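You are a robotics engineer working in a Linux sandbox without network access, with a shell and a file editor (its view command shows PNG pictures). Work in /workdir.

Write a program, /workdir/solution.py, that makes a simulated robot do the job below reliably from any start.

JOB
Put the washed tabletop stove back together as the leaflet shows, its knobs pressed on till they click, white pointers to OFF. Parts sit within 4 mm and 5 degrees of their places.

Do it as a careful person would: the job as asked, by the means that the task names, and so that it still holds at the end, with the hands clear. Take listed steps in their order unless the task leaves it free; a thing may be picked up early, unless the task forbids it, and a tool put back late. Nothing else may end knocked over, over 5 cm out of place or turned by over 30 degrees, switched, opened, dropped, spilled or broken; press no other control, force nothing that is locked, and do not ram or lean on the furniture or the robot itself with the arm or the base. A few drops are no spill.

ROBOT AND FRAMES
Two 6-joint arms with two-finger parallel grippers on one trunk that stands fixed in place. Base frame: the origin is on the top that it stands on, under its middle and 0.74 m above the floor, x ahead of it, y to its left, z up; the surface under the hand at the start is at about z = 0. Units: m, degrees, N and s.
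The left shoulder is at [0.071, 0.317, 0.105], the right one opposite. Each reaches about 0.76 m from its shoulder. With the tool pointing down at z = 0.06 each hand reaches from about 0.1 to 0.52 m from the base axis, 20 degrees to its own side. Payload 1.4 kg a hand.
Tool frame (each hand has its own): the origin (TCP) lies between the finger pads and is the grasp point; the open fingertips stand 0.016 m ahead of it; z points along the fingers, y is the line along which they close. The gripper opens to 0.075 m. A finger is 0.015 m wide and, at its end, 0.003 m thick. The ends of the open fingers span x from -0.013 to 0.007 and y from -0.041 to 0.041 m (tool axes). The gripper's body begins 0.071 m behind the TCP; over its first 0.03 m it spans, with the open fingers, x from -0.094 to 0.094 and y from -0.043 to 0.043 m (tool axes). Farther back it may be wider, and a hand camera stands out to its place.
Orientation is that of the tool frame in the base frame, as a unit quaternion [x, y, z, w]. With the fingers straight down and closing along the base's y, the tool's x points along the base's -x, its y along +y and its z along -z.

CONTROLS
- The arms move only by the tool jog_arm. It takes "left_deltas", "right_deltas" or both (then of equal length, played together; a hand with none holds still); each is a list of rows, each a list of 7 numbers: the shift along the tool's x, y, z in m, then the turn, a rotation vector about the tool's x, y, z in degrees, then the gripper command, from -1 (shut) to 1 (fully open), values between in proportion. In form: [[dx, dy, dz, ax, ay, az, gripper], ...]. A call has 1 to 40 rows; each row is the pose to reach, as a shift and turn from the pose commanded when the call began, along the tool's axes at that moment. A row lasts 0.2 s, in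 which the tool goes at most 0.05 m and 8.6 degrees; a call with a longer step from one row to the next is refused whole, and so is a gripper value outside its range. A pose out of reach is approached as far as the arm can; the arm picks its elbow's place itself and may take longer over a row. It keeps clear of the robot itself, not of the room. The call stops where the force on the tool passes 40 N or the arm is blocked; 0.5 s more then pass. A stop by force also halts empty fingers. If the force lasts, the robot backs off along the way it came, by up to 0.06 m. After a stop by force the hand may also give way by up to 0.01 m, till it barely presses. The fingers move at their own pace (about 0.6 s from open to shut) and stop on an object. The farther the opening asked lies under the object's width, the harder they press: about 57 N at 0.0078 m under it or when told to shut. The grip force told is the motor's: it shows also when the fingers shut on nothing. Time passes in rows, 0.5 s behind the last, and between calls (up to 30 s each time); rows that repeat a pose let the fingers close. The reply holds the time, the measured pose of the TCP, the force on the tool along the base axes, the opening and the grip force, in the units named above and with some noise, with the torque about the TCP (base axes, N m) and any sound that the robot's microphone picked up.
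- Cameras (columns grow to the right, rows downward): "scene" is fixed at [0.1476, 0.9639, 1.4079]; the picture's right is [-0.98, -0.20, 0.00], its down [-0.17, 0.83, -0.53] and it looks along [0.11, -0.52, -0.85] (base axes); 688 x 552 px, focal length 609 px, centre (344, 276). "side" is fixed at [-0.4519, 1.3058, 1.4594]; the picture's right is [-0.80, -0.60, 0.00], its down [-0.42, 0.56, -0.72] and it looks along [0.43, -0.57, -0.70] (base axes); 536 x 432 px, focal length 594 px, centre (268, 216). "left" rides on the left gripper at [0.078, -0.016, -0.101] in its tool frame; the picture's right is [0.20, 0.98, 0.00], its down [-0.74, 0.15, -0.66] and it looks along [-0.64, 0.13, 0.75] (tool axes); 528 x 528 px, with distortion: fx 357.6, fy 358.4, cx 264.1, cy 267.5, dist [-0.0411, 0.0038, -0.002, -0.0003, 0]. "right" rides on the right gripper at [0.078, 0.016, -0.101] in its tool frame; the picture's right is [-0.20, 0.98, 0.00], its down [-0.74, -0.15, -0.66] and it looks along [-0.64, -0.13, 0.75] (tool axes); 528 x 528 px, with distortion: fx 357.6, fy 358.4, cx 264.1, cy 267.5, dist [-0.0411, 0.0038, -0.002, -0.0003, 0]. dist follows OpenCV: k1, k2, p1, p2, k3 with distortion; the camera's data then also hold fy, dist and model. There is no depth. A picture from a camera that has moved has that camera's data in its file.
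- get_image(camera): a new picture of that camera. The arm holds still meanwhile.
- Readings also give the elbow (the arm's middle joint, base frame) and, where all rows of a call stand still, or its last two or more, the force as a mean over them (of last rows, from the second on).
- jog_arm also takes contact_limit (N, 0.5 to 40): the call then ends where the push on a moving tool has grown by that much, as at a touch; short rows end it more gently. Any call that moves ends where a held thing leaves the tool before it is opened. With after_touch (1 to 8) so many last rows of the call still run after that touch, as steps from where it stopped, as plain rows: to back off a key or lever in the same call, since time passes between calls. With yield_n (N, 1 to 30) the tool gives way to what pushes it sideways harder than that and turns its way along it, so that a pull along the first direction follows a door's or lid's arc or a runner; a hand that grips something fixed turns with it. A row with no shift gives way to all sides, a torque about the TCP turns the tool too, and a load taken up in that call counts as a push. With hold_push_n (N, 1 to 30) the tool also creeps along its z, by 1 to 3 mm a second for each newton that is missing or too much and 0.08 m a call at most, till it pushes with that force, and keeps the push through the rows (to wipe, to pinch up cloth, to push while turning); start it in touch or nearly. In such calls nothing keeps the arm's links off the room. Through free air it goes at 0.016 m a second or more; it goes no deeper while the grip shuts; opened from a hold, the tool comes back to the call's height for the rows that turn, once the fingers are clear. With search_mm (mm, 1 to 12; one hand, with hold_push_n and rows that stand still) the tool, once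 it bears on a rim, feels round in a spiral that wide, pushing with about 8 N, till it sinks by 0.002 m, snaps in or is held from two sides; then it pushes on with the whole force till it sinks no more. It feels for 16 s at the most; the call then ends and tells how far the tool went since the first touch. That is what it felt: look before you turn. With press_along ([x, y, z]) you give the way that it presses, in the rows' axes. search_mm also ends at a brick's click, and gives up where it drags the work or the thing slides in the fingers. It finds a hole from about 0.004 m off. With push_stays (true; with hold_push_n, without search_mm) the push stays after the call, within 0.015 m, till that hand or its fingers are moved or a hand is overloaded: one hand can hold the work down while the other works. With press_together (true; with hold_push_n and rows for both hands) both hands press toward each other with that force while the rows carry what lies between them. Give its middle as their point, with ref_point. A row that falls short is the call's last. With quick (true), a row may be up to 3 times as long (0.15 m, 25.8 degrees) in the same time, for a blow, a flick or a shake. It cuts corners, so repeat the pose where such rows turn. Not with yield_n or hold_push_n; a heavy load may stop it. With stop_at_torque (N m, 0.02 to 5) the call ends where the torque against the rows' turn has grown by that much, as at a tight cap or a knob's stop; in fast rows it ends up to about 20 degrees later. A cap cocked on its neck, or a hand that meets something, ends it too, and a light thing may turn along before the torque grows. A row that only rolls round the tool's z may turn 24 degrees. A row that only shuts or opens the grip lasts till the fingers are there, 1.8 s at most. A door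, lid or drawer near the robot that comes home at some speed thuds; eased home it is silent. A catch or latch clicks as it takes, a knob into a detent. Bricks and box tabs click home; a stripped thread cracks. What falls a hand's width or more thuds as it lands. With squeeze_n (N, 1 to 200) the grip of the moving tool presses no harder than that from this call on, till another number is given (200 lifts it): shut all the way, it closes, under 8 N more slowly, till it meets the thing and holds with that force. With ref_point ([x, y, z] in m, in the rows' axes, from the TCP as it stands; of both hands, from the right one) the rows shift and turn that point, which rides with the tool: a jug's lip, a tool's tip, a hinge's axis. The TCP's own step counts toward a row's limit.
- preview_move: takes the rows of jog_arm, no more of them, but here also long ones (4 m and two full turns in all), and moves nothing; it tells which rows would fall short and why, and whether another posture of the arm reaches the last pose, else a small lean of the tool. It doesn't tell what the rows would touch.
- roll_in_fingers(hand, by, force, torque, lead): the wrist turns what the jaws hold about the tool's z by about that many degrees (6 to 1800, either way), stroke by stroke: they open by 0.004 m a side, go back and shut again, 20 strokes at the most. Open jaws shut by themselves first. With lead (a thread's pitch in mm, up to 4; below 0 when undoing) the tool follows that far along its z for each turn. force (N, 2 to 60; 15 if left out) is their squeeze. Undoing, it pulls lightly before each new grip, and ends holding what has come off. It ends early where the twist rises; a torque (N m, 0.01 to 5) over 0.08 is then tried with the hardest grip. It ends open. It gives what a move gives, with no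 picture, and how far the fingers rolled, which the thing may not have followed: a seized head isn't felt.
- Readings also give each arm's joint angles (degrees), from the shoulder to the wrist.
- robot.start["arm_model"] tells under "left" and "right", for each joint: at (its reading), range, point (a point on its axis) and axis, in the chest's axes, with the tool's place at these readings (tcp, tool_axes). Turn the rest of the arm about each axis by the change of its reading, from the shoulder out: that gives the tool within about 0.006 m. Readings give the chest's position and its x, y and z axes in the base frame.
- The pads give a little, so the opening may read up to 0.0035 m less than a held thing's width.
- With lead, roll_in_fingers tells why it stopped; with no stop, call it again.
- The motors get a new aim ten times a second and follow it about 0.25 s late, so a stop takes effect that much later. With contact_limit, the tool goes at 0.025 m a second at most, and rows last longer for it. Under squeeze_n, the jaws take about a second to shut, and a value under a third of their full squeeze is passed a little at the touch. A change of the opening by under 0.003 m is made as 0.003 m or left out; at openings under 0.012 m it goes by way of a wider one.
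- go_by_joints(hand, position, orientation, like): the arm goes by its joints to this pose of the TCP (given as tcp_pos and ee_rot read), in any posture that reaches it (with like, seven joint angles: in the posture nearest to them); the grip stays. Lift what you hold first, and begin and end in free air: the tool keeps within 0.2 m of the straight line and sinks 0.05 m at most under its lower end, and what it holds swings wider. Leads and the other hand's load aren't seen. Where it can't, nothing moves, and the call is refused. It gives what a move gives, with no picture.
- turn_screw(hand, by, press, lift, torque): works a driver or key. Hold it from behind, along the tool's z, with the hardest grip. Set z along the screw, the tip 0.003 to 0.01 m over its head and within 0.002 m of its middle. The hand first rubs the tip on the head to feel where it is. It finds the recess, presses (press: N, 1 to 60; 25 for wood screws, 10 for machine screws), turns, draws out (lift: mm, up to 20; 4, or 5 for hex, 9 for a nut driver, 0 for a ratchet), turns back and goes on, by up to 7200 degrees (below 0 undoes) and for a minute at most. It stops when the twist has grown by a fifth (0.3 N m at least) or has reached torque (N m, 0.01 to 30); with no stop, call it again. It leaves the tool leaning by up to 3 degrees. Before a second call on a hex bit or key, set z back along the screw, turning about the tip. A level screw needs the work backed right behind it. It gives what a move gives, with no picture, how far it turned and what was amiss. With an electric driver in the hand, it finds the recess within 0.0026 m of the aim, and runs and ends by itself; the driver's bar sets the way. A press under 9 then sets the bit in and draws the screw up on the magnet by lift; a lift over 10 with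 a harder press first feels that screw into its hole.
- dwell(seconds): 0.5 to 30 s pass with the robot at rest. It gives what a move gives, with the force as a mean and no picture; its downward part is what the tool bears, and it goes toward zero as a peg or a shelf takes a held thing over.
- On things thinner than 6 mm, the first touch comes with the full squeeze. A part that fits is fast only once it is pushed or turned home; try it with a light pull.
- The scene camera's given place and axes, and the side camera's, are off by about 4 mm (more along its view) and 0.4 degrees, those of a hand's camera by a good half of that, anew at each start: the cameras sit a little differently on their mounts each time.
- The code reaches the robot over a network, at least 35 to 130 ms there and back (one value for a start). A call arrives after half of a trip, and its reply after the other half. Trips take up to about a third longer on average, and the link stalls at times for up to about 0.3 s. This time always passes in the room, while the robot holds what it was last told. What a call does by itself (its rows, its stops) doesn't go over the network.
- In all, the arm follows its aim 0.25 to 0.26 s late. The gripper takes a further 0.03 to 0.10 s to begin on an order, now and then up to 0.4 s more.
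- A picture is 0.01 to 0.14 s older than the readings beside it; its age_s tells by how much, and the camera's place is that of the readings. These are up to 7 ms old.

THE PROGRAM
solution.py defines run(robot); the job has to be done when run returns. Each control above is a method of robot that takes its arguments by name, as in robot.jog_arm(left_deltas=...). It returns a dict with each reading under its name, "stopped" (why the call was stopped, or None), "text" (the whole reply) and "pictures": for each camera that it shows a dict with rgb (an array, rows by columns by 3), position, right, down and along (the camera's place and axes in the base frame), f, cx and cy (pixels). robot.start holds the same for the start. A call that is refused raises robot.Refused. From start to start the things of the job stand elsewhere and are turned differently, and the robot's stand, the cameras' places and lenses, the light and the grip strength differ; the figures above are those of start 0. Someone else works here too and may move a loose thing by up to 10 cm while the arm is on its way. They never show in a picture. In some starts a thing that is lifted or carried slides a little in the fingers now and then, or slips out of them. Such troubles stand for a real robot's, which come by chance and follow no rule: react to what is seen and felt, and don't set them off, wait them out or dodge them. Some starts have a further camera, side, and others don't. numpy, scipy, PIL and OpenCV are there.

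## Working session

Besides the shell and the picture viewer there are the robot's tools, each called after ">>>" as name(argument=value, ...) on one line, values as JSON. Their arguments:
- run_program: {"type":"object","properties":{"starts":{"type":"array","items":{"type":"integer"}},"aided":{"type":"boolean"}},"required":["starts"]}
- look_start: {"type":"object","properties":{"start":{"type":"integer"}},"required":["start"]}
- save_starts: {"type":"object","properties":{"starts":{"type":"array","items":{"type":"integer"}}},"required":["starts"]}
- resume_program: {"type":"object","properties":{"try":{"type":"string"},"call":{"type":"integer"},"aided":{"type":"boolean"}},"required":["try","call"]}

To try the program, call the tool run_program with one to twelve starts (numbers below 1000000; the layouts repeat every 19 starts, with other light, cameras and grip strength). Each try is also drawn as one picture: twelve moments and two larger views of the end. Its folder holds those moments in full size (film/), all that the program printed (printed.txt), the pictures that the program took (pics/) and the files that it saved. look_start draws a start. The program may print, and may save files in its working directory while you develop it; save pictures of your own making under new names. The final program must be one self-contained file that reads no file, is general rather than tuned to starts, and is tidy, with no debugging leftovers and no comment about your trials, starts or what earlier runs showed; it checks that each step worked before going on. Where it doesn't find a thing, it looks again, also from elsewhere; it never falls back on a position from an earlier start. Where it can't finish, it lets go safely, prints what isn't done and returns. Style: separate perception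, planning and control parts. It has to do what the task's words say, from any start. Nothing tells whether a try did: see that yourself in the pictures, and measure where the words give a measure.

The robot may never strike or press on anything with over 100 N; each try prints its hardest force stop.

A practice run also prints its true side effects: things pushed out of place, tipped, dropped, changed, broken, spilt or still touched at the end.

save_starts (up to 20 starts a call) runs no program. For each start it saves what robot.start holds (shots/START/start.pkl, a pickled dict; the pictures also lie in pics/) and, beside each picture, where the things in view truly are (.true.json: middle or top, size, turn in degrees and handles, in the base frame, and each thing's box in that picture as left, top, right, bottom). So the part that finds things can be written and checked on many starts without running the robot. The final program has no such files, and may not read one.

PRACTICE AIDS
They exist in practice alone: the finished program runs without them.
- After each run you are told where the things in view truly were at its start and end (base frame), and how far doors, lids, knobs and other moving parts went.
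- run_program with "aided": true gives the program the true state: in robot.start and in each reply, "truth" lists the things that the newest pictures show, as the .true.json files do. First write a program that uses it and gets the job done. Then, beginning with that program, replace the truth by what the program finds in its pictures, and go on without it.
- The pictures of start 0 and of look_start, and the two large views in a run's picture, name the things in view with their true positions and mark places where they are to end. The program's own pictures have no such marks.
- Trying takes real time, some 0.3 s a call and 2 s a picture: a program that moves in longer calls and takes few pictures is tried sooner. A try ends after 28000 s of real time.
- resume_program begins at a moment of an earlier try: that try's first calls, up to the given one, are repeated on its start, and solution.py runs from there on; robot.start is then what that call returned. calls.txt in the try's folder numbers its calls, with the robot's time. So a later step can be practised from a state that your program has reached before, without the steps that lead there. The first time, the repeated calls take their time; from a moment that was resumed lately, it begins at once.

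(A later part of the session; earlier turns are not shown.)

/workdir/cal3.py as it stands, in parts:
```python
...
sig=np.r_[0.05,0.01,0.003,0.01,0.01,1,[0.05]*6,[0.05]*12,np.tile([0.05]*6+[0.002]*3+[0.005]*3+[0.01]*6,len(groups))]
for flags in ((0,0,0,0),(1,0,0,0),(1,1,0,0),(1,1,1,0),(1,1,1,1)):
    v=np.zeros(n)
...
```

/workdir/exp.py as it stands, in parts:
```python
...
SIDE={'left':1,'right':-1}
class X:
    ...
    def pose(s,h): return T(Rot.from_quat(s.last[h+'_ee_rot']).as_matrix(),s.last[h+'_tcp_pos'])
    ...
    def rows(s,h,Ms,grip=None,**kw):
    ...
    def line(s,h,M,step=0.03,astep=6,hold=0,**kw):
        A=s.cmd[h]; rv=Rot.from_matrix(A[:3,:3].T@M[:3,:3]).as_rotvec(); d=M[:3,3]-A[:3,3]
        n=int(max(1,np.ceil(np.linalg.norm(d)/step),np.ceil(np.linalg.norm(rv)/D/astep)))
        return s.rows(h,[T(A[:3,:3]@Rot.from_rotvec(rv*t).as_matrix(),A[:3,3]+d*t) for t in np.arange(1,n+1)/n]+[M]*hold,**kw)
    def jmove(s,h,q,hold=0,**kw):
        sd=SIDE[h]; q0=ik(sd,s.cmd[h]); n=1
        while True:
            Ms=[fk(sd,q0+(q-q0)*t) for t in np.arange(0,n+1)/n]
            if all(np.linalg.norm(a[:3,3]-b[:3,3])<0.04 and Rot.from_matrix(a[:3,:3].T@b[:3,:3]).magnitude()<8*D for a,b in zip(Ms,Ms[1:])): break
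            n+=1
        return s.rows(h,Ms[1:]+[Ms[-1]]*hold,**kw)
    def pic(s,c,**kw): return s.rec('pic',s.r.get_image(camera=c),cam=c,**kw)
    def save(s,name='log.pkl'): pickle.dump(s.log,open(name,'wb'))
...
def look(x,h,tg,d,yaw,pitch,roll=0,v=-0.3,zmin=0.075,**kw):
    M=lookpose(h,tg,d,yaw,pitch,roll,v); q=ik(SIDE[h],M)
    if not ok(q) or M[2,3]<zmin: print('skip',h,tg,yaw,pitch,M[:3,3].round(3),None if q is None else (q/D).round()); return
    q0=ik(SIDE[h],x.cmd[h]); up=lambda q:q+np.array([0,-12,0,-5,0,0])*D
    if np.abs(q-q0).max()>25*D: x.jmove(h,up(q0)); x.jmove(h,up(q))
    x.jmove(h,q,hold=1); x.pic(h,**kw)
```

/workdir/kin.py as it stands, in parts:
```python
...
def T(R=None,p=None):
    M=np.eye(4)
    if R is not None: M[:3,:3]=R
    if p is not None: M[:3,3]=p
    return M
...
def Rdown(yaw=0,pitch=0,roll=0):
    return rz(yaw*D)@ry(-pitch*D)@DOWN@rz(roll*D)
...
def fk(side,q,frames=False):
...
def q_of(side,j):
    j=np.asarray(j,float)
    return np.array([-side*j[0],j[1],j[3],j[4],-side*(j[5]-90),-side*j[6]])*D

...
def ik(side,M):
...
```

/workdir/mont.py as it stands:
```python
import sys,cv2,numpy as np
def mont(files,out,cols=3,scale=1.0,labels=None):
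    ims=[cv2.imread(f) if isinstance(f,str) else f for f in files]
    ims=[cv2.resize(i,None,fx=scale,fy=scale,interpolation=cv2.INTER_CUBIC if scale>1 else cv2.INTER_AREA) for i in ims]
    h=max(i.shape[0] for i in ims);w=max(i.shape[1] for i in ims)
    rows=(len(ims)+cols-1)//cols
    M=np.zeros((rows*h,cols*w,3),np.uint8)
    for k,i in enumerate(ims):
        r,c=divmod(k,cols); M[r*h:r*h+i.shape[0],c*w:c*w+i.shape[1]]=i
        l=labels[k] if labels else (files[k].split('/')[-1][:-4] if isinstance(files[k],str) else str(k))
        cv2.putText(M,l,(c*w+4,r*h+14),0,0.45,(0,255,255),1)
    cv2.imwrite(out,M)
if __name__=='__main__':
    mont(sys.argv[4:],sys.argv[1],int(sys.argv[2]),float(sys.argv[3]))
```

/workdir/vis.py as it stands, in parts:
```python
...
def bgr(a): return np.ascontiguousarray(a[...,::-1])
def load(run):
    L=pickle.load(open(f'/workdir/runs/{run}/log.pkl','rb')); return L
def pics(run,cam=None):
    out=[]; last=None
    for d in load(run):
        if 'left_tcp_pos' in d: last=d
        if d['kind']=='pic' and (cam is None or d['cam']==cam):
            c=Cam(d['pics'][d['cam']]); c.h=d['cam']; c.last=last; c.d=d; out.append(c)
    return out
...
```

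```bash
cd /workdir; python3 - <<'E'
from vis import *
np.set_printoptions(precision=2,suppress=True,linewidth=180)
L=load('005_start0'); q0=ik(1,T(Rdown(-20,20),[0.35,0.2,0.17]))
for i,d in enumerate([d for d in L if 'tri' in d]):
    if i%2==0 or i>52: print(round(d['tri'],2),d['clock'],(q_of(1,d['left_joint angles'])-q0)/D,d['left_tcp_pos'],d['left_ft_force'])
P=pics('005_start0'); print([(i,c.d['tag']) for i,c in enumerate(P)])
mont([bgr(c.rgb) for c in P if c.d['tag'] not in('grip','own')],'v/a.png',4,0.95)
E
```

```text
0.0 7.9 [-0.13  0.93 -1.04  0.81  0.05  0.04] [0.3507, 0.1987, 0.1697] [2.4, -0.6, 2.0]
0.3 9.5 [ 0.07  0.83 -0.34  0.71  0.15  0.04] [0.349, 0.2005, 0.1673] [2.1, -1.3, 2.0]
0.6 11.1 [0.27 0.83 0.26 0.61 0.15 0.14] [0.3477, 0.2018, 0.1644] [1.9, -1.2, 1.6]
0.9 12.7 [0.77 0.83 0.76 0.61 0.55 0.54] [0.3465, 0.2043, 0.1617] [0.5, -0.7, 0.3]
1.2 14.4 [0.97 0.83 1.06 0.61 0.85 0.84] [0.3456, 0.2053, 0.1604] [1.1, -0.6, 1.5]
1.5 16.0 [1.07 0.93 1.46 0.81 1.05 1.24] [0.3439, 0.206, 0.1578] [1.1, -1.0, 1.6]
1.8 17.6 [1.47 1.63 1.46 1.41 1.25 1.34] [0.3425, 0.2075, 0.1542] [-0.2, 0.1, -0.5]
2.0 19.4 [1.77 1.63 1.86 1.51 1.75 1.84] [0.3407, 0.209, 0.1524] [2.7, -1.0, 1.7]
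1.7 21.0 [1.87 1.63 1.76 1.61 1.75 1.84] [0.3408, 0.2094, 0.1525] [-1.7, 0.6, -0.9]
1.4 22.6 [1.57 1.63 1.76 1.61 1.65 1.74] [0.3405, 0.2082, 0.1523] [-1.4, 1.2, -2.5]
1.1 24.3 [1.37 1.53 1.76 1.41 1.55 1.44] [0.341, 0.2066, 0.1535] [0.5, 0.0, -0.9]
0.8 25.9 [0.97 1.23 1.66 1.11 1.15 0.94] [0.3418, 0.2052, 0.1552] [2.0, -0.7, 0.0]
0.5 27.5 [0.67 0.93 0.96 0.81 0.95 0.84] [0.3453, 0.2031, 0.1601] [2.3, -0.5, 0.9]
0.2 29.1 [0.27 0.83 0.86 0.61 0.45 0.44] [0.3457, 0.2018, 0.1614] [-1.1, 1.0, -2.6]
-0.1 30.7 [-0.03  0.53  0.16  0.31  0.35  0.14] [0.3481, 0.1997, 0.1663] [-0.4, 0.9, -2.2]
-0.4 32.4 [-0.33  0.23 -0.04  0.11 -0.15 -0.06] [0.3494, 0.1987, 0.1688] [2.0, 0.3, 0.0]
-0.7 34.0 [-0.53 -0.17 -0.44 -0.39 -0.25 -0.46] [0.3519, 0.1964, 0.1731] [-1.0, 1.2, -3.1]
-1.0 35.6 [-0.93 -0.27 -0.44 -0.59 -0.45 -0.86] [0.3521, 0.1951, 0.1742] [0.6, 0.4, -1.9]
-1.3 37.2 [-1.23 -0.87 -0.64 -1.19 -0.85 -1.26] [0.3539, 0.1935, 0.1783] [2.0, 0.1, -0.4]
-1.6 38.9 [-1.53 -1.07 -0.74 -1.39 -1.25 -1.26] [0.3548, 0.1925, 0.1804] [-0.2, 1.3, -3.2]
-1.9 40.5 [-1.73 -1.47 -1.44 -1.59 -1.35 -1.66] [0.3566, 0.1908, 0.1861] [-0.3, 1.3, -1.9]
-1.85 42.1 [-1.83 -1.47 -1.44 -1.59 -1.65 -1.86] [0.3569, 0.1904, 0.1866] [1.4, 0.1, 0.7]
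-1.55 43.7 [-1.73 -1.47 -1.44 -1.69 -1.55 -1.86] [0.3572, 0.191, 0.1862] [-1.6, -0.1, -1.4]
-1.25 45.3 [-1.63 -1.47 -1.34 -1.59 -1.55 -1.46] [0.357, 0.1919, 0.186] [0.7, 0.0, 1.6]
-0.95 47.0 [-1.33 -1.37 -1.34 -1.09 -1.35 -1.46] [0.3555, 0.1937, 0.1846] [-1.1, -0.5, -0.1]
-0.65 48.6 [-1.13 -1.27 -0.64 -1.09 -1.35 -1.06] [0.3537, 0.1956, 0.1805] [1.0, -0.9, 2.0]
-0.35 50.2 [-0.63 -0.47 -0.54 -0.59 -0.85 -0.76] [0.3529, 0.1973, 0.1757] [-2.1, -0.4, -1.3]
-0.2 51.0 [-0.33 -0.57 -0.24 -0.59 -0.45 -0.36] [0.3523, 0.1984, 0.1744] [0.5, -1.7, 0.4]
-0.05 51.9 [-0.33 -0.47 -0.24 -0.59 -0.45 -0.36] [0.3523, 0.1985, 0.1741] [0.9, -0.3, 1.4]
0.0 52.7 [-0.33 -0.47  0.16 -0.59 -0.45 -0.36] [0.351, 0.1988, 0.1721] [1.1, -0.6, 1.3]
0.0 53.5 [-0.33 -0.47  0.16 -0.59 -0.45 -0.36] [0.3509, 0.1988, 0.172] [0.6, -0.9, 1.4]
0.0 54.3 [-0.33 -0.47  0.16 -0.59 -0.45 -0.36] [0.3509, 0.1988, 0.172] [-0.3, 0.5, 2.2]
0.0 55.1 [-0.33 -0.47  0.26 -0.59 -0.45 -0.36] [0.3509, 0.1989, 0.1719] [0.7, -0.3, 1.5]
0.0 56.0 [-0.33 -0.47  0.26 -0.59 -0.45 -0.36] [0.3509, 0.1989, 0.1719] [0.1, -0.3, 1.5]
0.0 56.8 [-0.33 -0.47  0.26 -0.59 -0.45 -0.36] [0.3508, 0.1989, 0.1718] [0.7, -0.3, 0.8]
[(0, 'ring'), (1, 'sup'), (2, 'sup'), (3, 'sup'), (4, 'bowl'), (5, 'bowl'), (6, 'cover'), (7, 'cover'), (8, 'guard'), (9, 'guard'), (10, 'guard'), (11, 'grip'), (12, 'own'), (13, 'grip'), (14, 'own'), (15, 'grip'), (16, 'own'), (17, 'grip'), (18, 'own'), (19, 'grip'), (20, 'own')]
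```

View /workdir/v/a.png

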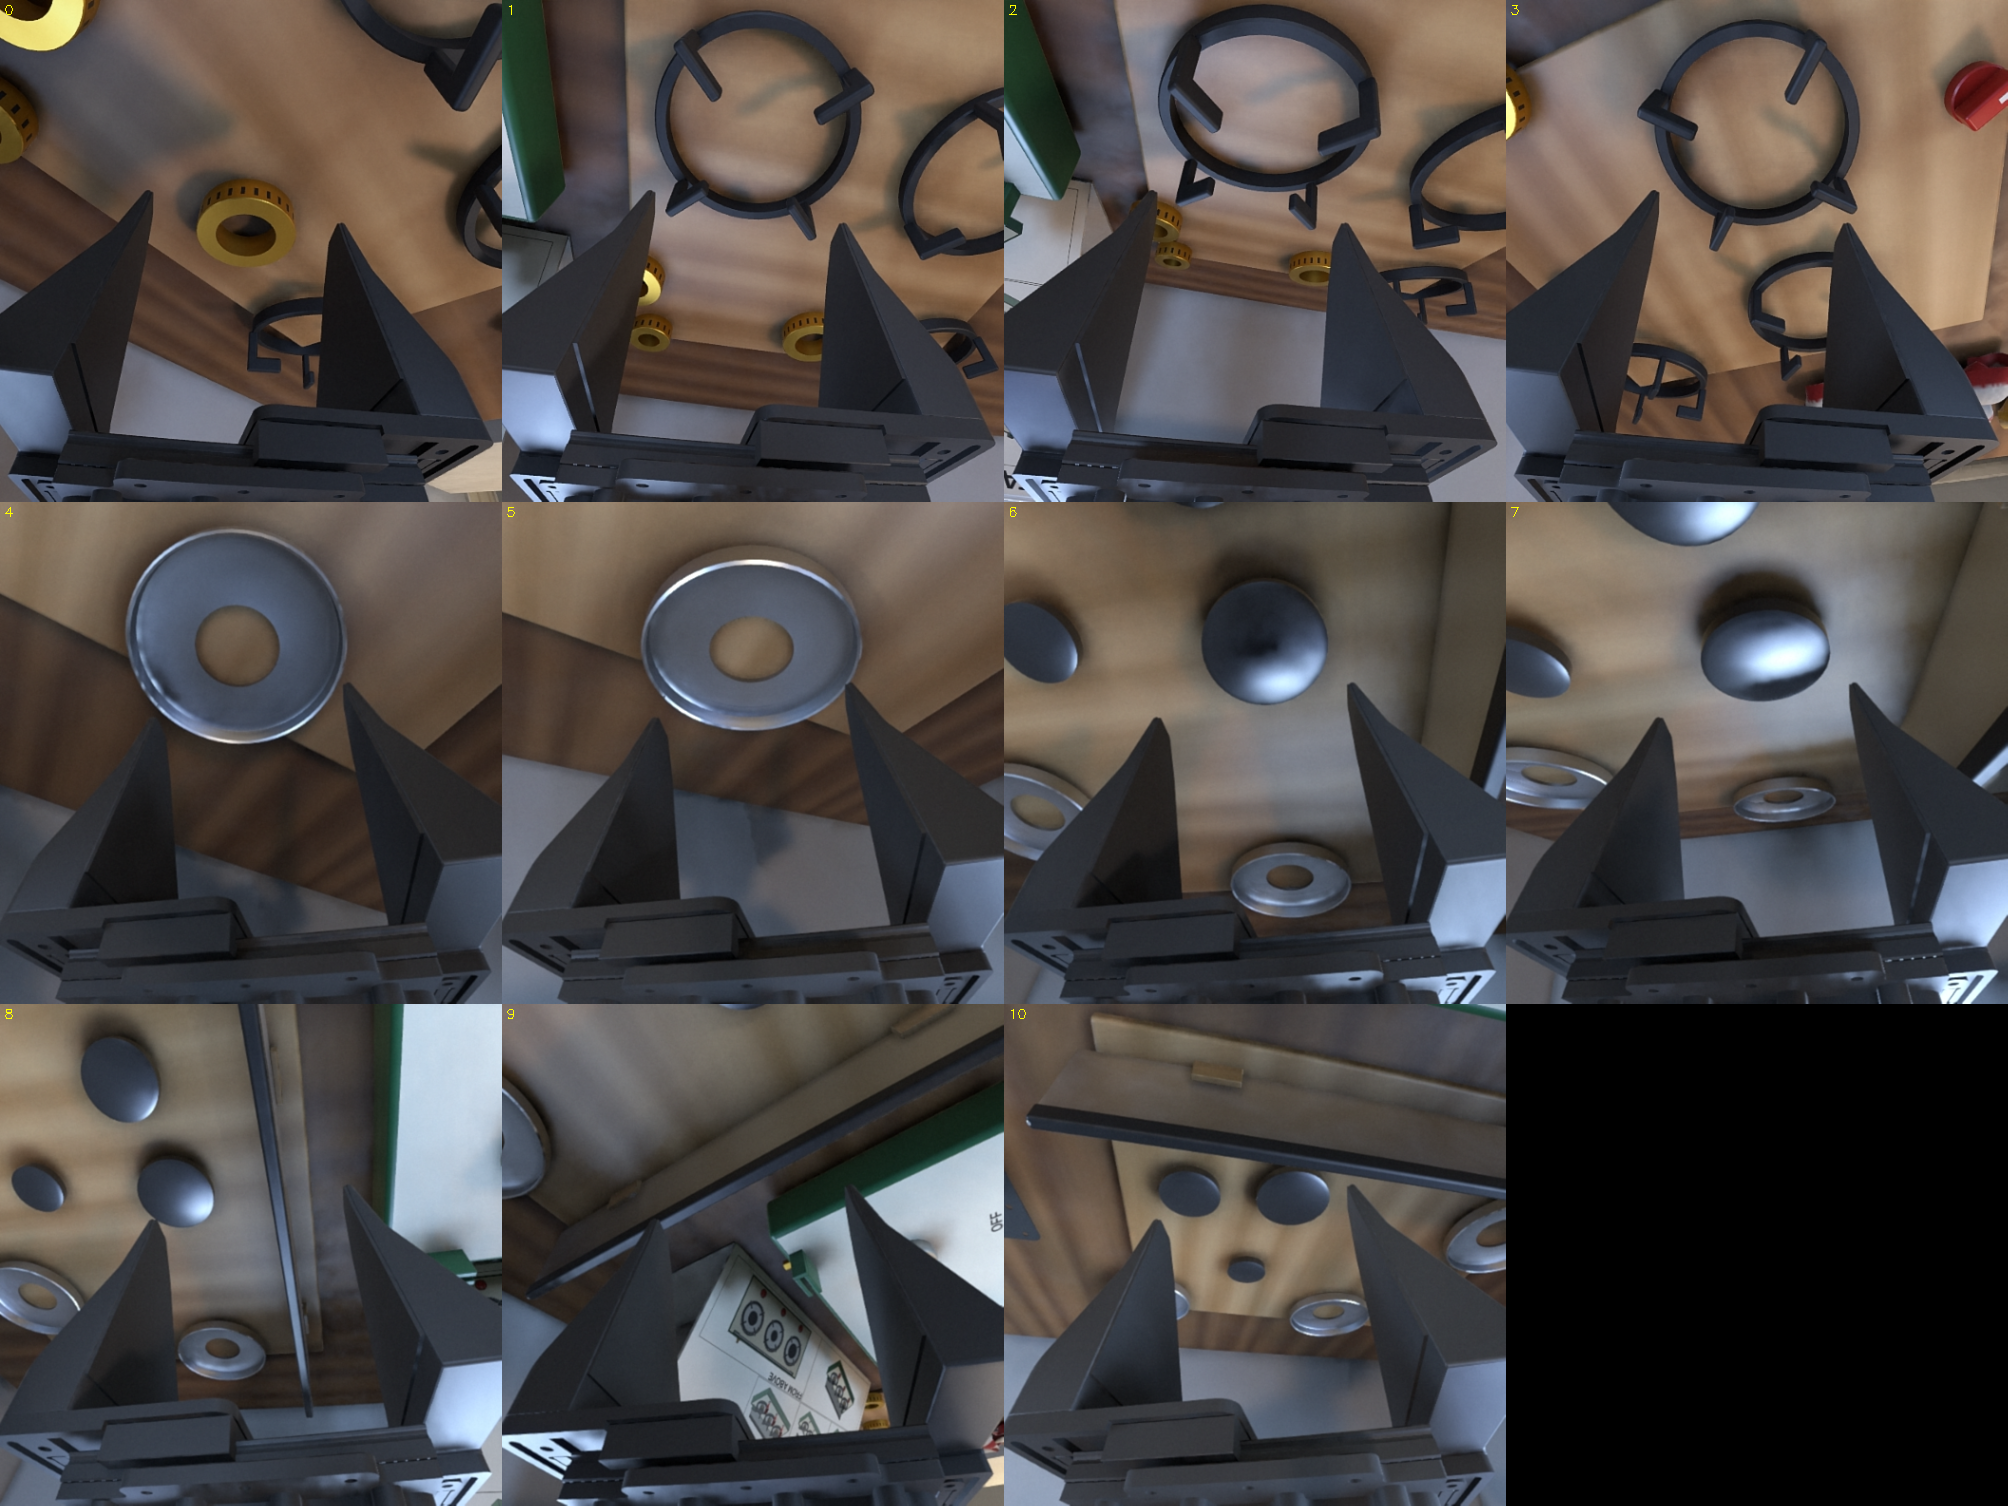

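```bash
cd /workdir; python3 - <<'E'
from vis import *
P=pics('005_start0')
mont([bgr(np.clip((P[i].rgb/255.)**0.6*255,0,255).astype('u1')) for i in (11,13,15,17,12,20)],'v/a.png',3,1.2)
E
cat > solution.py <<'E'
import sys,time,os; sys.path.insert(0,'/workdir')
from exp import *
def run(robot):
    x=X(robot); rng=np.random.default_rng(0)
    for h in SIDE:
        M=x.pose(h); x.line(h,T(Rdown(0,25),M[:3,3]+[0,0,0.1]))
    S={'s1.5':[1.5,1.5,0],'s3':[3,3,0],'r3':[3,3,2,1,0],'slow':[3,3,2.5,2,1.5,1,0.5,0],'d1':[2,-1.6,1.3,-1,0.8,-0.6,0.4,-0.2,0],'d2':[1.6,1.6,-1.2,-1.2,0.9,0.9,-0.6,-0.6,0.3,0.3,0],'d3':[1.5,-1.5,1.5,-1.5,1.3,-1.3,1.1,-1.1,0.9,-0.9,0.7,-0.7,0.5,-0.5,0.3,-0.3,0]}
    for h,M in (('left',T(Rdown(-20,20),[0.35,0.2,0.17])),('right',T(Rdown(30,40),[0.42,0.05,0.17]))):
        sd=SIDE[h]; q0=ik(sd,M); x.jmove(h,q0,hold=2)
        for name,prof in S.items():
            for k in range(10):
                q=q0+rng.uniform(-0.6,0.6,6)*D
                x.rows(h,[fk(sd,q+a*D*np.array([1,-1,1,1,1,1])) for a in prof+[0]]); x.log[-1].update(name=name,qc=q)
        x.jmove(h,ik(sd,T(Rdown(sd*50,25),[0.27,sd*0.55,0.22])))
    x.save()
E
```

```text
(no output)
```

View /workdir/v/a.png

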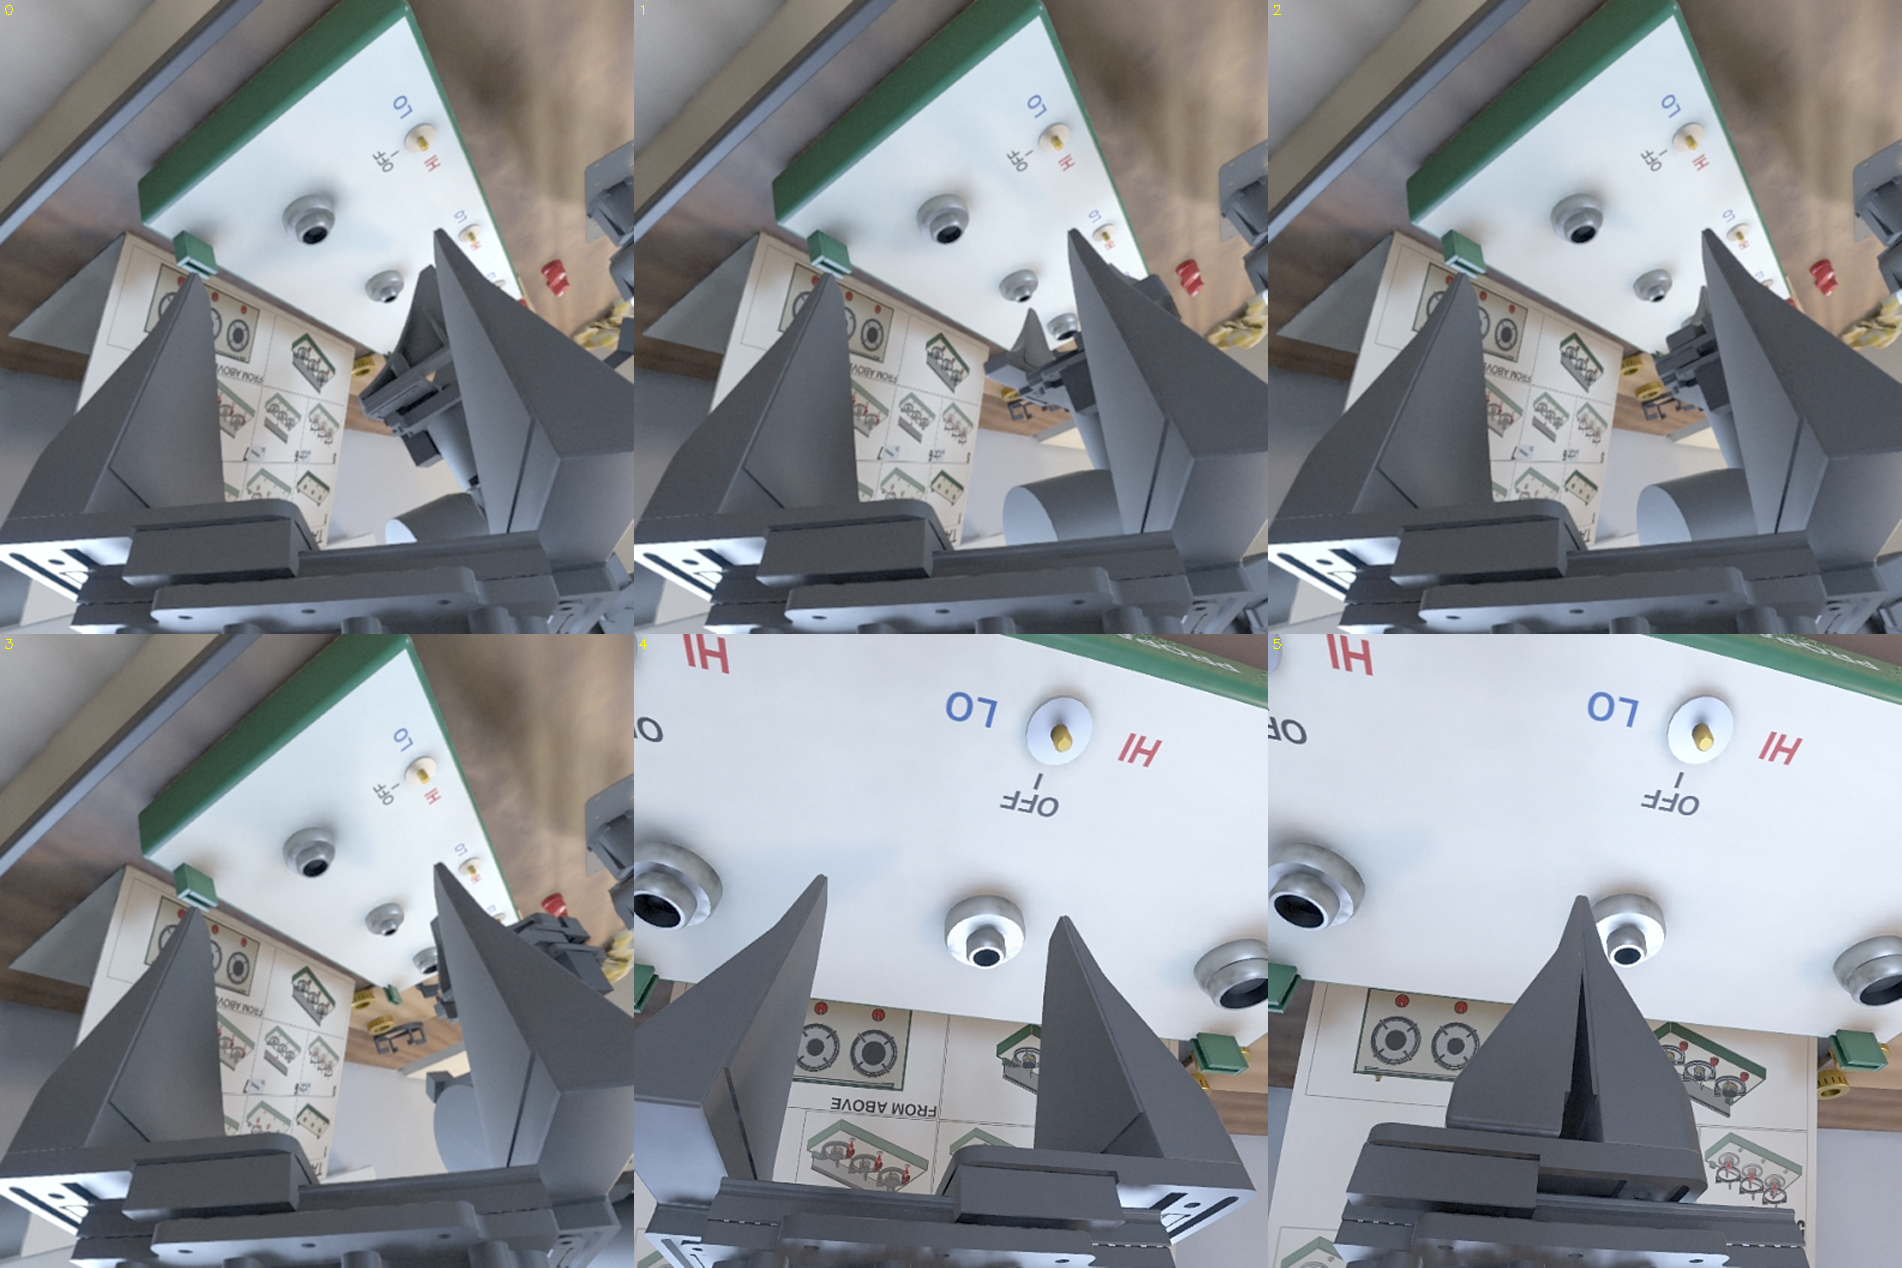

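>>> run_program(starts=[0,4])

```text
start 0: the program ran to its end; ended at 356 s after 146 calls; force stops 0; side effects: none; picture: runs/006_start0/film.png
truly, at the start (base frame, m): green tabletop stove middle [0.32, 0.1, 0.04], turned -90.0 degrees; drip bowl middle [0.554, -0.3, 0.017], turned -91.0 degrees; large flame ring middle [0.47, 0.488, 0.019], turned -89.0 degrees; large flame cover middle [0.341, -0.281, 0.017], turned -92.0 degrees; pot support middle [0.342, 0.61, 0.033], turned -89.0 degrees; drip bowl middle [0.439, -0.482, 0.017], turned 80.0 degrees; small flame ring middle [0.559, 0.394, 0.019], turned 81.0 degrees; small flame cover middle [0.316, -0.391, 0.017], turned 162.0 degrees; pot support middle [0.346, 0.45, 0.033], turned -89.0 degrees; drip bowl middle [0.203, -0.478, 0.017], turned 87.0 degrees; medium flame ring middle [0.488, 0.378, 0.019], turned 156.0 degrees; medium flame cover middle [0.257, -0.288, 0.017], turned 9.0 degrees; pot support middle [0.536, 0.667, 0.031], turned -87.0 degrees; wind guard middle [0.388, -0.198, 0.048], turned -2.0 degrees; red stove knob middle [0.22, 0.461, 0.023], turned 124.0 degrees; red stove knob middle [0.147, 0.467, 0.013], turned -36.0 degrees
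truly, at the end (base frame, m): green tabletop stove middle [0.32, 0.1, 0.04], turned -90.0 degrees; drip bowl middle [0.554, -0.3, 0.017], turned -91.0 degrees; large flame ring middle [0.47, 0.488, 0.019], turned -89.0 degrees; large flame cover middle [0.341, -0.281, 0.017], turned -92.0 degrees; pot support middle [0.342, 0.61, 0.033], turned -89.0 degrees; drip bowl middle [0.439, -0.482, 0.017], turned 80.0 degrees; small flame ring middle [0.559, 0.394, 0.019], turned 81.0 degrees; small flame cover middle [0.316, -0.391, 0.017], turned 162.0 degrees; pot support middle [0.346, 0.45, 0.033], turned -89.0 degrees; drip bowl middle [0.203, -0.478, 0.017], turned 87.0 degrees; medium flame ring middle [0.488, 0.378, 0.019], turned 156.0 degrees; medium flame cover middle [0.257, -0.288, 0.017], turned 9.0 degrees; pot support middle [0.536, 0.667, 0.031], turned -87.0 degrees; wind guard middle [0.388, -0.198, 0.048], turned -2.0 degrees; red stove knob middle [0.22, 0.461, 0.023], turned 124.0 degrees; red stove knob middle [0.147, 0.467, 0.013], turned -36.0 degrees

start 4: the program ran to its end; ended at 348 s after 146 calls; force stops 0; side effects: none; picture: runs/006_start4/film.png
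truly, at the start (base frame, m): green tabletop stove middle [0.317, 0.058, 0.04], turned -88.0 degrees; drip bowl middle [0.487, -0.345, 0.017], turned -76.0 degrees; large flame ring middle [0.464, 0.442, 0.019], turned -111.0 degrees; large flame cover middle [0.354, -0.3, 0.017], turned -90.0 degrees; pot support middle [0.34, 0.55, 0.033], turned -90.0 degrees; drip bowl middle [0.511, -0.514, 0.017], turned 2.0 degrees; small flame ring middle [0.557, 0.414, 0.019], turned 34.0 degrees; small flame cover middle [0.294, -0.35, 0.017], turned -90.0 degrees; pot support middle [0.34, 0.39, 0.033], turned -90.0 degrees; drip bowl middle [0.24, -0.476, 0.017], turned 123.0 degrees; medium flame ring middle [0.503, 0.313, 0.019], turned -34.0 degrees; medium flame cover middle [0.264, -0.28, 0.017], turned -90.0 degrees; pot support middle [0.529, 0.569, 0.033], turned -101.0 degrees; wind guard middle [0.399, -0.216, 0.048], turned 0.0 degrees; red stove knob middle [0.143, 0.486, 0.013], turned -137.0 degrees; red stove knob middle [0.244, 0.517, 0.023], turned 22.0 degrees
truly, at the end (base frame, m): green tabletop stove middle [0.317, 0.058, 0.04], turned -88.0 degrees; drip bowl middle [0.487, -0.345, 0.017], turned -76.0 degrees; large flame ring middle [0.464, 0.442, 0.019], turned -111.0 degrees; large flame cover middle [0.354, -0.3, 0.017], turned -90.0 degrees; pot support middle [0.34, 0.55, 0.033], turned -90.0 degrees; drip bowl middle [0.511, -0.514, 0.017], turned 2.0 degrees; small flame ring middle [0.557, 0.414, 0.019], turned 34.0 degrees; small flame cover middle [0.294, -0.35, 0.017], turned -90.0 degrees; pot support middle [0.34, 0.39, 0.033], turned -90.0 degrees; drip bowl middle [0.24, -0.476, 0.017], turned 123.0 degrees; medium flame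 ring middle [0.503, 0.313, 0.019], turned -34.0 degrees; medium flame cover middle [0.264, -0.28, 0.017], turned -90.0 degrees; pot support middle [0.529, 0.569, 0.033], turned -101.0 degrees; wind guard middle [0.399, -0.216, 0.048], turned 0.0 degrees; red stove knob middle [0.143, 0.486, 0.013], turned -137.0 degrees; red stove knob middle [0.244, 0.517, 0.023], turned 22.0 degrees
```

```bash
cd /workdir; python3 - <<'E'
from vis import *
np.set_printoptions(precision=2,suppress=True,linewidth=180)
for r in ('006_start0','006_start4'):
  L=[d for d in load(r) if 'name' in d]
  for h,sd in (('left',1),('right',-1)):
    for n in dict.fromkeys(d['name'] for d in L):
        E=np.array([(q_of(sd,d[h+'_joint angles'])-d['qc'])/D for d in L if d['name']==n and d['hand']==h])
        P=np.array([(d[h+'_tcp_pos']-fk(sd,d['qc'])[:3,3])*1000 for d in L if d['name']==n and d['hand']==h])
        print(r[4:],h,n.ljust(5),E.mean(0),E.std(0),P.mean(0),P.std(0))
E
```

```text
start0 left s1.5  [ 0.2  -0.44  0.62  0.38  0.26  0.27] [0.13 0.11 0.15 0.14 0.14 0.15] [-3.91  1.93 -1.22] [0.6  0.45 0.57]
start0 left s3    [ 0.24 -0.56  0.59  0.44  0.36  0.38] [0.18 0.26 0.27 0.16 0.14 0.1 ] [-4.2   1.88 -0.45] [1.05 0.72 0.49]
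start0 left r3    [ 0.03 -0.38  0.57  0.6   0.32  0.2 ] [0.13 0.18 0.28 0.18 0.17 0.14] [-4.85  1.08 -1.24] [0.62 0.59 0.59]
start0 left slow  [ 0.11 -0.3   0.52  0.5   0.31  0.23] [0.09 0.22 0.28 0.21 0.1  0.11] [-4.14  1.33 -1.51] [0.83 0.36 0.42]
start0 left d1    [-0.13 -0.02  0.26 -0.11 -0.12 -0.05] [0.09 0.12 0.15 0.1  0.1  0.1 ] [-0.64 -0.29 -1.21] [0.58 0.54 0.68]
start0 left d2    [-0.2  -0.05  0.3  -0.11 -0.12 -0.19] [0.11 0.09 0.22 0.16 0.08 0.17] [-0.98 -0.75 -1.28] [0.29 0.61 0.88]
start0 left d3    [-0.15  0.14  0.1  -0.12 -0.15 -0.08] [0.12 0.17 0.23 0.13 0.08 0.05] [ 0.15 -0.48 -1.16] [0.87 0.5  0.46]
start0 right s1.5  [ 0.29 -0.46  0.09  0.58  0.28  0.32] [0.1  0.17 0.44 0.26 0.09 0.17] [-3.49 -0.92  1.94] [1.26 0.6  1.35]
start0 right s3    [ 0.31 -0.8   0.26  0.6   0.42  0.36] [0.14 0.25 0.37 0.18 0.17 0.14] [-4.04 -1.71  4.03] [0.71 1.   0.95]
start0 right r3    [ 0.12 -0.53  0.12  0.65  0.38  0.42] [0.05 0.23 0.4  0.27 0.15 0.11] [-2.66 -2.31  2.49] [0.63 0.65 0.95]
start0 right slow  [ 0.18 -0.54  0.29  0.64  0.36  0.37] [0.07 0.12 0.22 0.2  0.08 0.09] [-3.4  -2.5   1.29] [0.61 0.92 0.47]
start0 right d1    [-0.03  0.1  -0.12  0.14 -0.08 -0.03] [0.05 0.13 0.29 0.16 0.11 0.08] [-0.08 -0.2  -0.59] [0.45 0.62 1.03]
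start0 right d2    [-0.07  0.15  0.17 -0.04 -0.15 -0.06] [0.1  0.3  0.31 0.22 0.08 0.09] [-0.08 -0.5  -2.47] [0.78 0.65 1.66]
start0 right d3    [-0.04  0.19 -0.02 -0.02 -0.23 -0.18] [0.05 0.15 0.23 0.15 0.06 0.07] [ 0.06  0.18 -1.45] [0.63 0.79 1.21]
start4 left s1.5  [ 0.21 -0.52  0.66  0.28  0.32  0.4 ] [0.08 0.18 0.19 0.13 0.12 0.18] [-3.69  1.86 -0.82] [0.77 0.46 0.22]
start4 left s3    [ 0.23 -0.42  0.41  0.54  0.42  0.33] [0.11 0.13 0.16 0.15 0.16 0.17] [-3.88  1.61 -0.31] [0.48 0.55 0.43]
start4 left r3    [ 0.13 -0.51  0.6   0.48  0.44  0.31] [0.08 0.11 0.21 0.19 0.1  0.1 ] [-4.76  1.27 -0.86] [0.4  0.54 0.46]
start4 left slow  [ 0.23 -0.47  0.55  0.47  0.48  0.41] [0.12 0.12 0.14 0.15 0.11 0.12] [-4.28  1.59 -0.8 ] [0.4  0.26 0.24]
start4 left d1    [-0.06 -0.04  0.16 -0.02 -0.04 -0.04] [0.09 0.07 0.09 0.12 0.07 0.11] [-0.67  0.02 -0.62] [0.47 0.42 0.38]
start4 left d2    [-0.09  0.04  0.08 -0.06  0.04  0.  ] [0.11 0.09 0.18 0.12 0.13 0.15] [-0.31 -0.53 -0.55] [0.46 0.42 0.4 ]
start4 left d3    [-0.06  0.07  0.12 -0.15 -0.02 -0.09] [0.08 0.1  0.12 0.07 0.07 0.06] [ 0.1  -0.49 -0.79] [0.4  0.35 0.49]
start4 right s1.5  [ 0.39 -0.45  0.3   0.48  0.36  0.41] [0.12 0.14 0.25 0.13 0.16 0.09] [-4.17 -0.54  0.88] [0.59 0.89 1.47]
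start4 right s3    [ 0.39 -0.73  0.37  0.59  0.42  0.41] [0.06 0.21 0.38 0.32 0.11 0.13] [-4.71 -1.28  2.65] [0.51 0.59 1.33]
start4 right r3    [ 0.29 -0.56  0.38  0.69  0.49  0.39] [0.05 0.18 0.31 0.28 0.12 0.09] [-4.12 -2.14  0.99] [0.25 0.35 0.48]
start4 right slow  [ 0.37 -0.55  0.31  0.69  0.52  0.46] [0.09 0.18 0.23 0.28 0.11 0.07] [-4.38 -1.55  1.21] [0.62 0.67 1.01]
start4 right d1    [ 0.02  0.02  0.22  0.04  0.04 -0.01] [0.07 0.12 0.13 0.1  0.12 0.05] [-0.6  -0.68 -1.65] [0.3 0.5 1. ]
start4 right d2    [ 0.06  0.21 -0.    0.11  0.05 -0.02] [0.08 0.14 0.15 0.17 0.14 0.07] [-0.53 -0.05 -1.96] [0.52 0.49 1.5 ]
start4 right d3    [-0.01  0.24 -0.01 -0.1  -0.08 -0.17] [0.05 0.07 0.12 0.12 0.09 0.09] [ 0.38  0.36 -2.08] [0.27 0.43 0.44]
```

```bash
cd /workdir; cat > solution.py <<'E'
import sys,time,os; sys.path.insert(0,'/workdir')
from exp import *
def run(robot):
    x=X(robot)
    for h in SIDE:
        M=x.pose(h); x.line(h,T(Rdown(0,25),M[:3,3]+[0,0,0.1]))
    h='left'
    for yaw,p in ((40,-20),(20,10),(100,0),(120,30)): look(x,h,[0.22,0.461,0.02],0.165,yaw,p,zmin=0.055,tag='knob')
    for yaw,p in ((10,15),(10,35),(50,15)): look(x,h,[0.488,0.378,0.02],0.165,yaw,p,zmin=0.06,tag='ring')
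    x.jmove(h,ik(1,T(Rdown(0,20),[0.3,0.35,0.2])))
    for yaw,p in ((0,0),(-70,-10),(70,-10),(0,-15),(-90,25),(90,25)): look(x,h,[0.40,0.28,0.07],0.155,yaw,p,zmin=0.10,tag='clip')
    for yaw,p in ((-30,-20),(-80,-10),(-20,10),(-120,10)): look(x,h,[0.228,0.1,0.06],0.15,yaw,p,zmin=0.082,tag='stem')
    x.jmove(h,ik(1,T(Rdown(0,20),[0.3,0.2,0.2])))
    for yaw,p in ((0,0),(0,25),(-90,25),(-60,-10)): look(x,h,[0.33,0.245,0.07],0.16,yaw,p,zmin=0.1,tag='post')
    x.jmove(h,ik(1,T(Rdown(0,20),[0.3,0.2,0.2])))
    x.jmove('right',ik(-1,T(Rdown(80,45),[0.32,-0.12,0.24])))
    for yaw,g in ((0,1),(-90,1),(-90,0),(-90,-1),(-135,-1),(0,-1),(30,1)):
        x.jmove('left',ik(1,T(Rdown(yaw,0),[0.30,0.02,0.105])),grip=g,hold=3); x.pic('right',tag='grip'); x.pic('left',tag='own')
    x.jmove(h,ik(1,T(Rdown(0,20),[0.3,0.3,0.2])))
    h='right'
    x.jmove(h,ik(-1,T(Rdown(0,20),[0.3,-0.3,0.2])))
    for tg,yaw,p in ((0.2,0,0),(0.2,70,10),(0.27,70,0),(0.27,-70,0),(0.27,20,-5)): look(x,h,[tg,-0.195,0.05],0.19,yaw,p,zmin=0.11,tag='guard')
    for yaw,p in ((-40,45),(-40,0),(-20,55)): look(x,h,[0.316,-0.391,0.02],0.17,yaw,p,zmin=0.05,tag='cover')
    for yaw,p in ((-30,50),(-50,35)): look(x,h,[0.439,-0.482,0.02],0.2,yaw,p,zmin=0.05,tag='bowl')
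    x.save()
E
cat > cal4.py <<'E'
import sys; sys.argv=['x']
src=open('cal3.py').read().replace("for flags in ((0,0,0,0),(1,0,0,0),(1,1,0,0),(1,1,1,0),(1,1,1,1)):","for flags in ((1,0,0,0),):")
exec(src)
pickle.dump((v,groups),open('cal4.pkl','wb'))
E
export OMP_NUM_THREADS=1; python3 cal4.py
```

```text
(1, 0, 0, 0) cost 894.0 mad [0.63 0.61 0.66 0.11 0.15 0.15] scale 0.9736 stove [-16.47  -1.67   5.14] -0.2916876779132302
  flex [-0.    0.12  0.25  0.88  0.86  4.77] bl [-0.  0.  0.  0. -0.  0.] gs [ 0.  0.  0.  0.  0. -0.]
[ 0.    4.41  4.02  0.17  0.01 -0.  ] [0.   1.42 0.08 0.09 0.03 0.  ]
```

>>> run_program(starts=[0])

```text
start 0: the program ran to its end; ended at 190 s after 141 calls; force stops 0; side effects: none; picture: runs/007_start0/film.png
truly, at the start (base frame, m): green tabletop stove middle [0.32, 0.1, 0.04], turned -90.0 degrees; drip bowl middle [0.554, -0.3, 0.017], turned -91.0 degrees; large flame ring middle [0.47, 0.488, 0.019], turned -89.0 degrees; large flame cover middle [0.341, -0.281, 0.017], turned -92.0 degrees; pot support middle [0.342, 0.61, 0.033], turned -89.0 degrees; drip bowl middle [0.439, -0.482, 0.017], turned 80.0 degrees; small flame ring middle [0.559, 0.394, 0.019], turned 81.0 degrees; small flame cover middle [0.316, -0.391, 0.017], turned 162.0 degrees; pot support middle [0.346, 0.45, 0.033], turned -89.0 degrees; drip bowl middle [0.203, -0.478, 0.017], turned 87.0 degrees; medium flame ring middle [0.488, 0.378, 0.019], turned 156.0 degrees; medium flame cover middle [0.257, -0.288, 0.017], turned 9.0 degrees; pot support middle [0.536, 0.667, 0.031], turned -87.0 degrees; wind guard middle [0.388, -0.198, 0.048], turned -2.0 degrees; red stove knob middle [0.22, 0.461, 0.023], turned 124.0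 degrees; red stove knob middle [0.147, 0.467, 0.013], turned -36.0 degrees
truly, at the end (base frame, m): green tabletop stove middle [0.32, 0.1, 0.04], turned -90.0 degrees; drip bowl middle [0.554, -0.3, 0.017], turned -91.0 degrees; large flame ring middle [0.47, 0.488, 0.019], turned -89.0 degrees; large flame cover middle [0.341, -0.281, 0.017], turned -92.0 degrees; pot support middle [0.342, 0.61, 0.033], turned -89.0 degrees; drip bowl middle [0.439, -0.482, 0.017], turned 80.0 degrees; small flame ring middle [0.559, 0.394, 0.019], turned 81.0 degrees; small flame cover middle [0.316, -0.391, 0.017], turned 162.0 degrees; pot support middle [0.311, 0.453, 0.033], turned -89.0 degrees; drip bowl middle [0.203, -0.478, 0.017], turned 87.0 degrees; medium flame ring middle [0.488, 0.378, 0.019], turned 156.0 degrees; medium flame cover middle [0.257, -0.288, 0.017], turned 9.0 degrees; pot support middle [0.536, 0.667, 0.031], turned -87.0 degrees; wind guard middle [0.388, -0.198, 0.048], turned -2.0 degrees; red stove knob middle [0.22, 0.461, 0.023], turned 124.0 degrees; red stove knob middle [0.147, 0.467, 0.013], turned -36.0 degrees
skip left [0.4, 0.28, 0.07] 0 -15 [0.426 0.283 0.105] [ -2.  51.  41. 104.   1.  -2.]
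skip left [0.228, 0.1, 0.06] -30 -20 [0.255 0.089 0.088] [-43.  31.  80.  89.   4. -12.]
```

```bash
cd /workdir; python3 - <<'E'
from vis import *
P=pics('007_start0'); print([(i,c.d['tag']) for i,c in enumerate(P)])
I=[i for i,c in enumerate(P) if c.d['tag'] not in('grip','own')]
g=lambda a:bgr(np.clip((a/255.)**0.75*255,0,255).astype('u1'))
mont([g(P[i].rgb[50:270,154:374]) for i in I],'v/a.png',6,1.5,[str(i) for i in I])
I=[i for i,c in enumerate(P) if c.d['tag']=='grip']
mont([g(P[i].rgb[:400,64:464]) for i in I],'v/b.png',4,1.25,[str(i) for i in I])
E
```

```text
[(0, 'knob'), (1, 'knob'), (2, 'knob'), (3, 'knob'), (4, 'ring'), (5, 'ring'), (6, 'ring'), (7, 'clip'), (8, 'clip'), (9, 'clip'), (10, 'clip'), (11, 'clip'), (12, 'stem'), (13, 'stem'), (14, 'stem'), (15, 'post'), (16, 'post'), (17, 'post'), (18, 'post'), (19, 'grip'), (20, 'own'), (21, 'grip'), (22, 'own'), (23, 'grip'), (24, 'own'), (25, 'grip'), (26, 'own'), (27, 'grip'), (28, 'own'), (29, 'grip'), (30, 'own'), (31, 'grip'), (32, 'own'), (33, 'guard'), (34, 'guard'), (35, 'guard'), (36, 'guard'), (37, 'guard'), (38, 'cover'), (39, 'cover'), (40, 'cover'), (41, 'bowl'), (42, 'bowl')]
```

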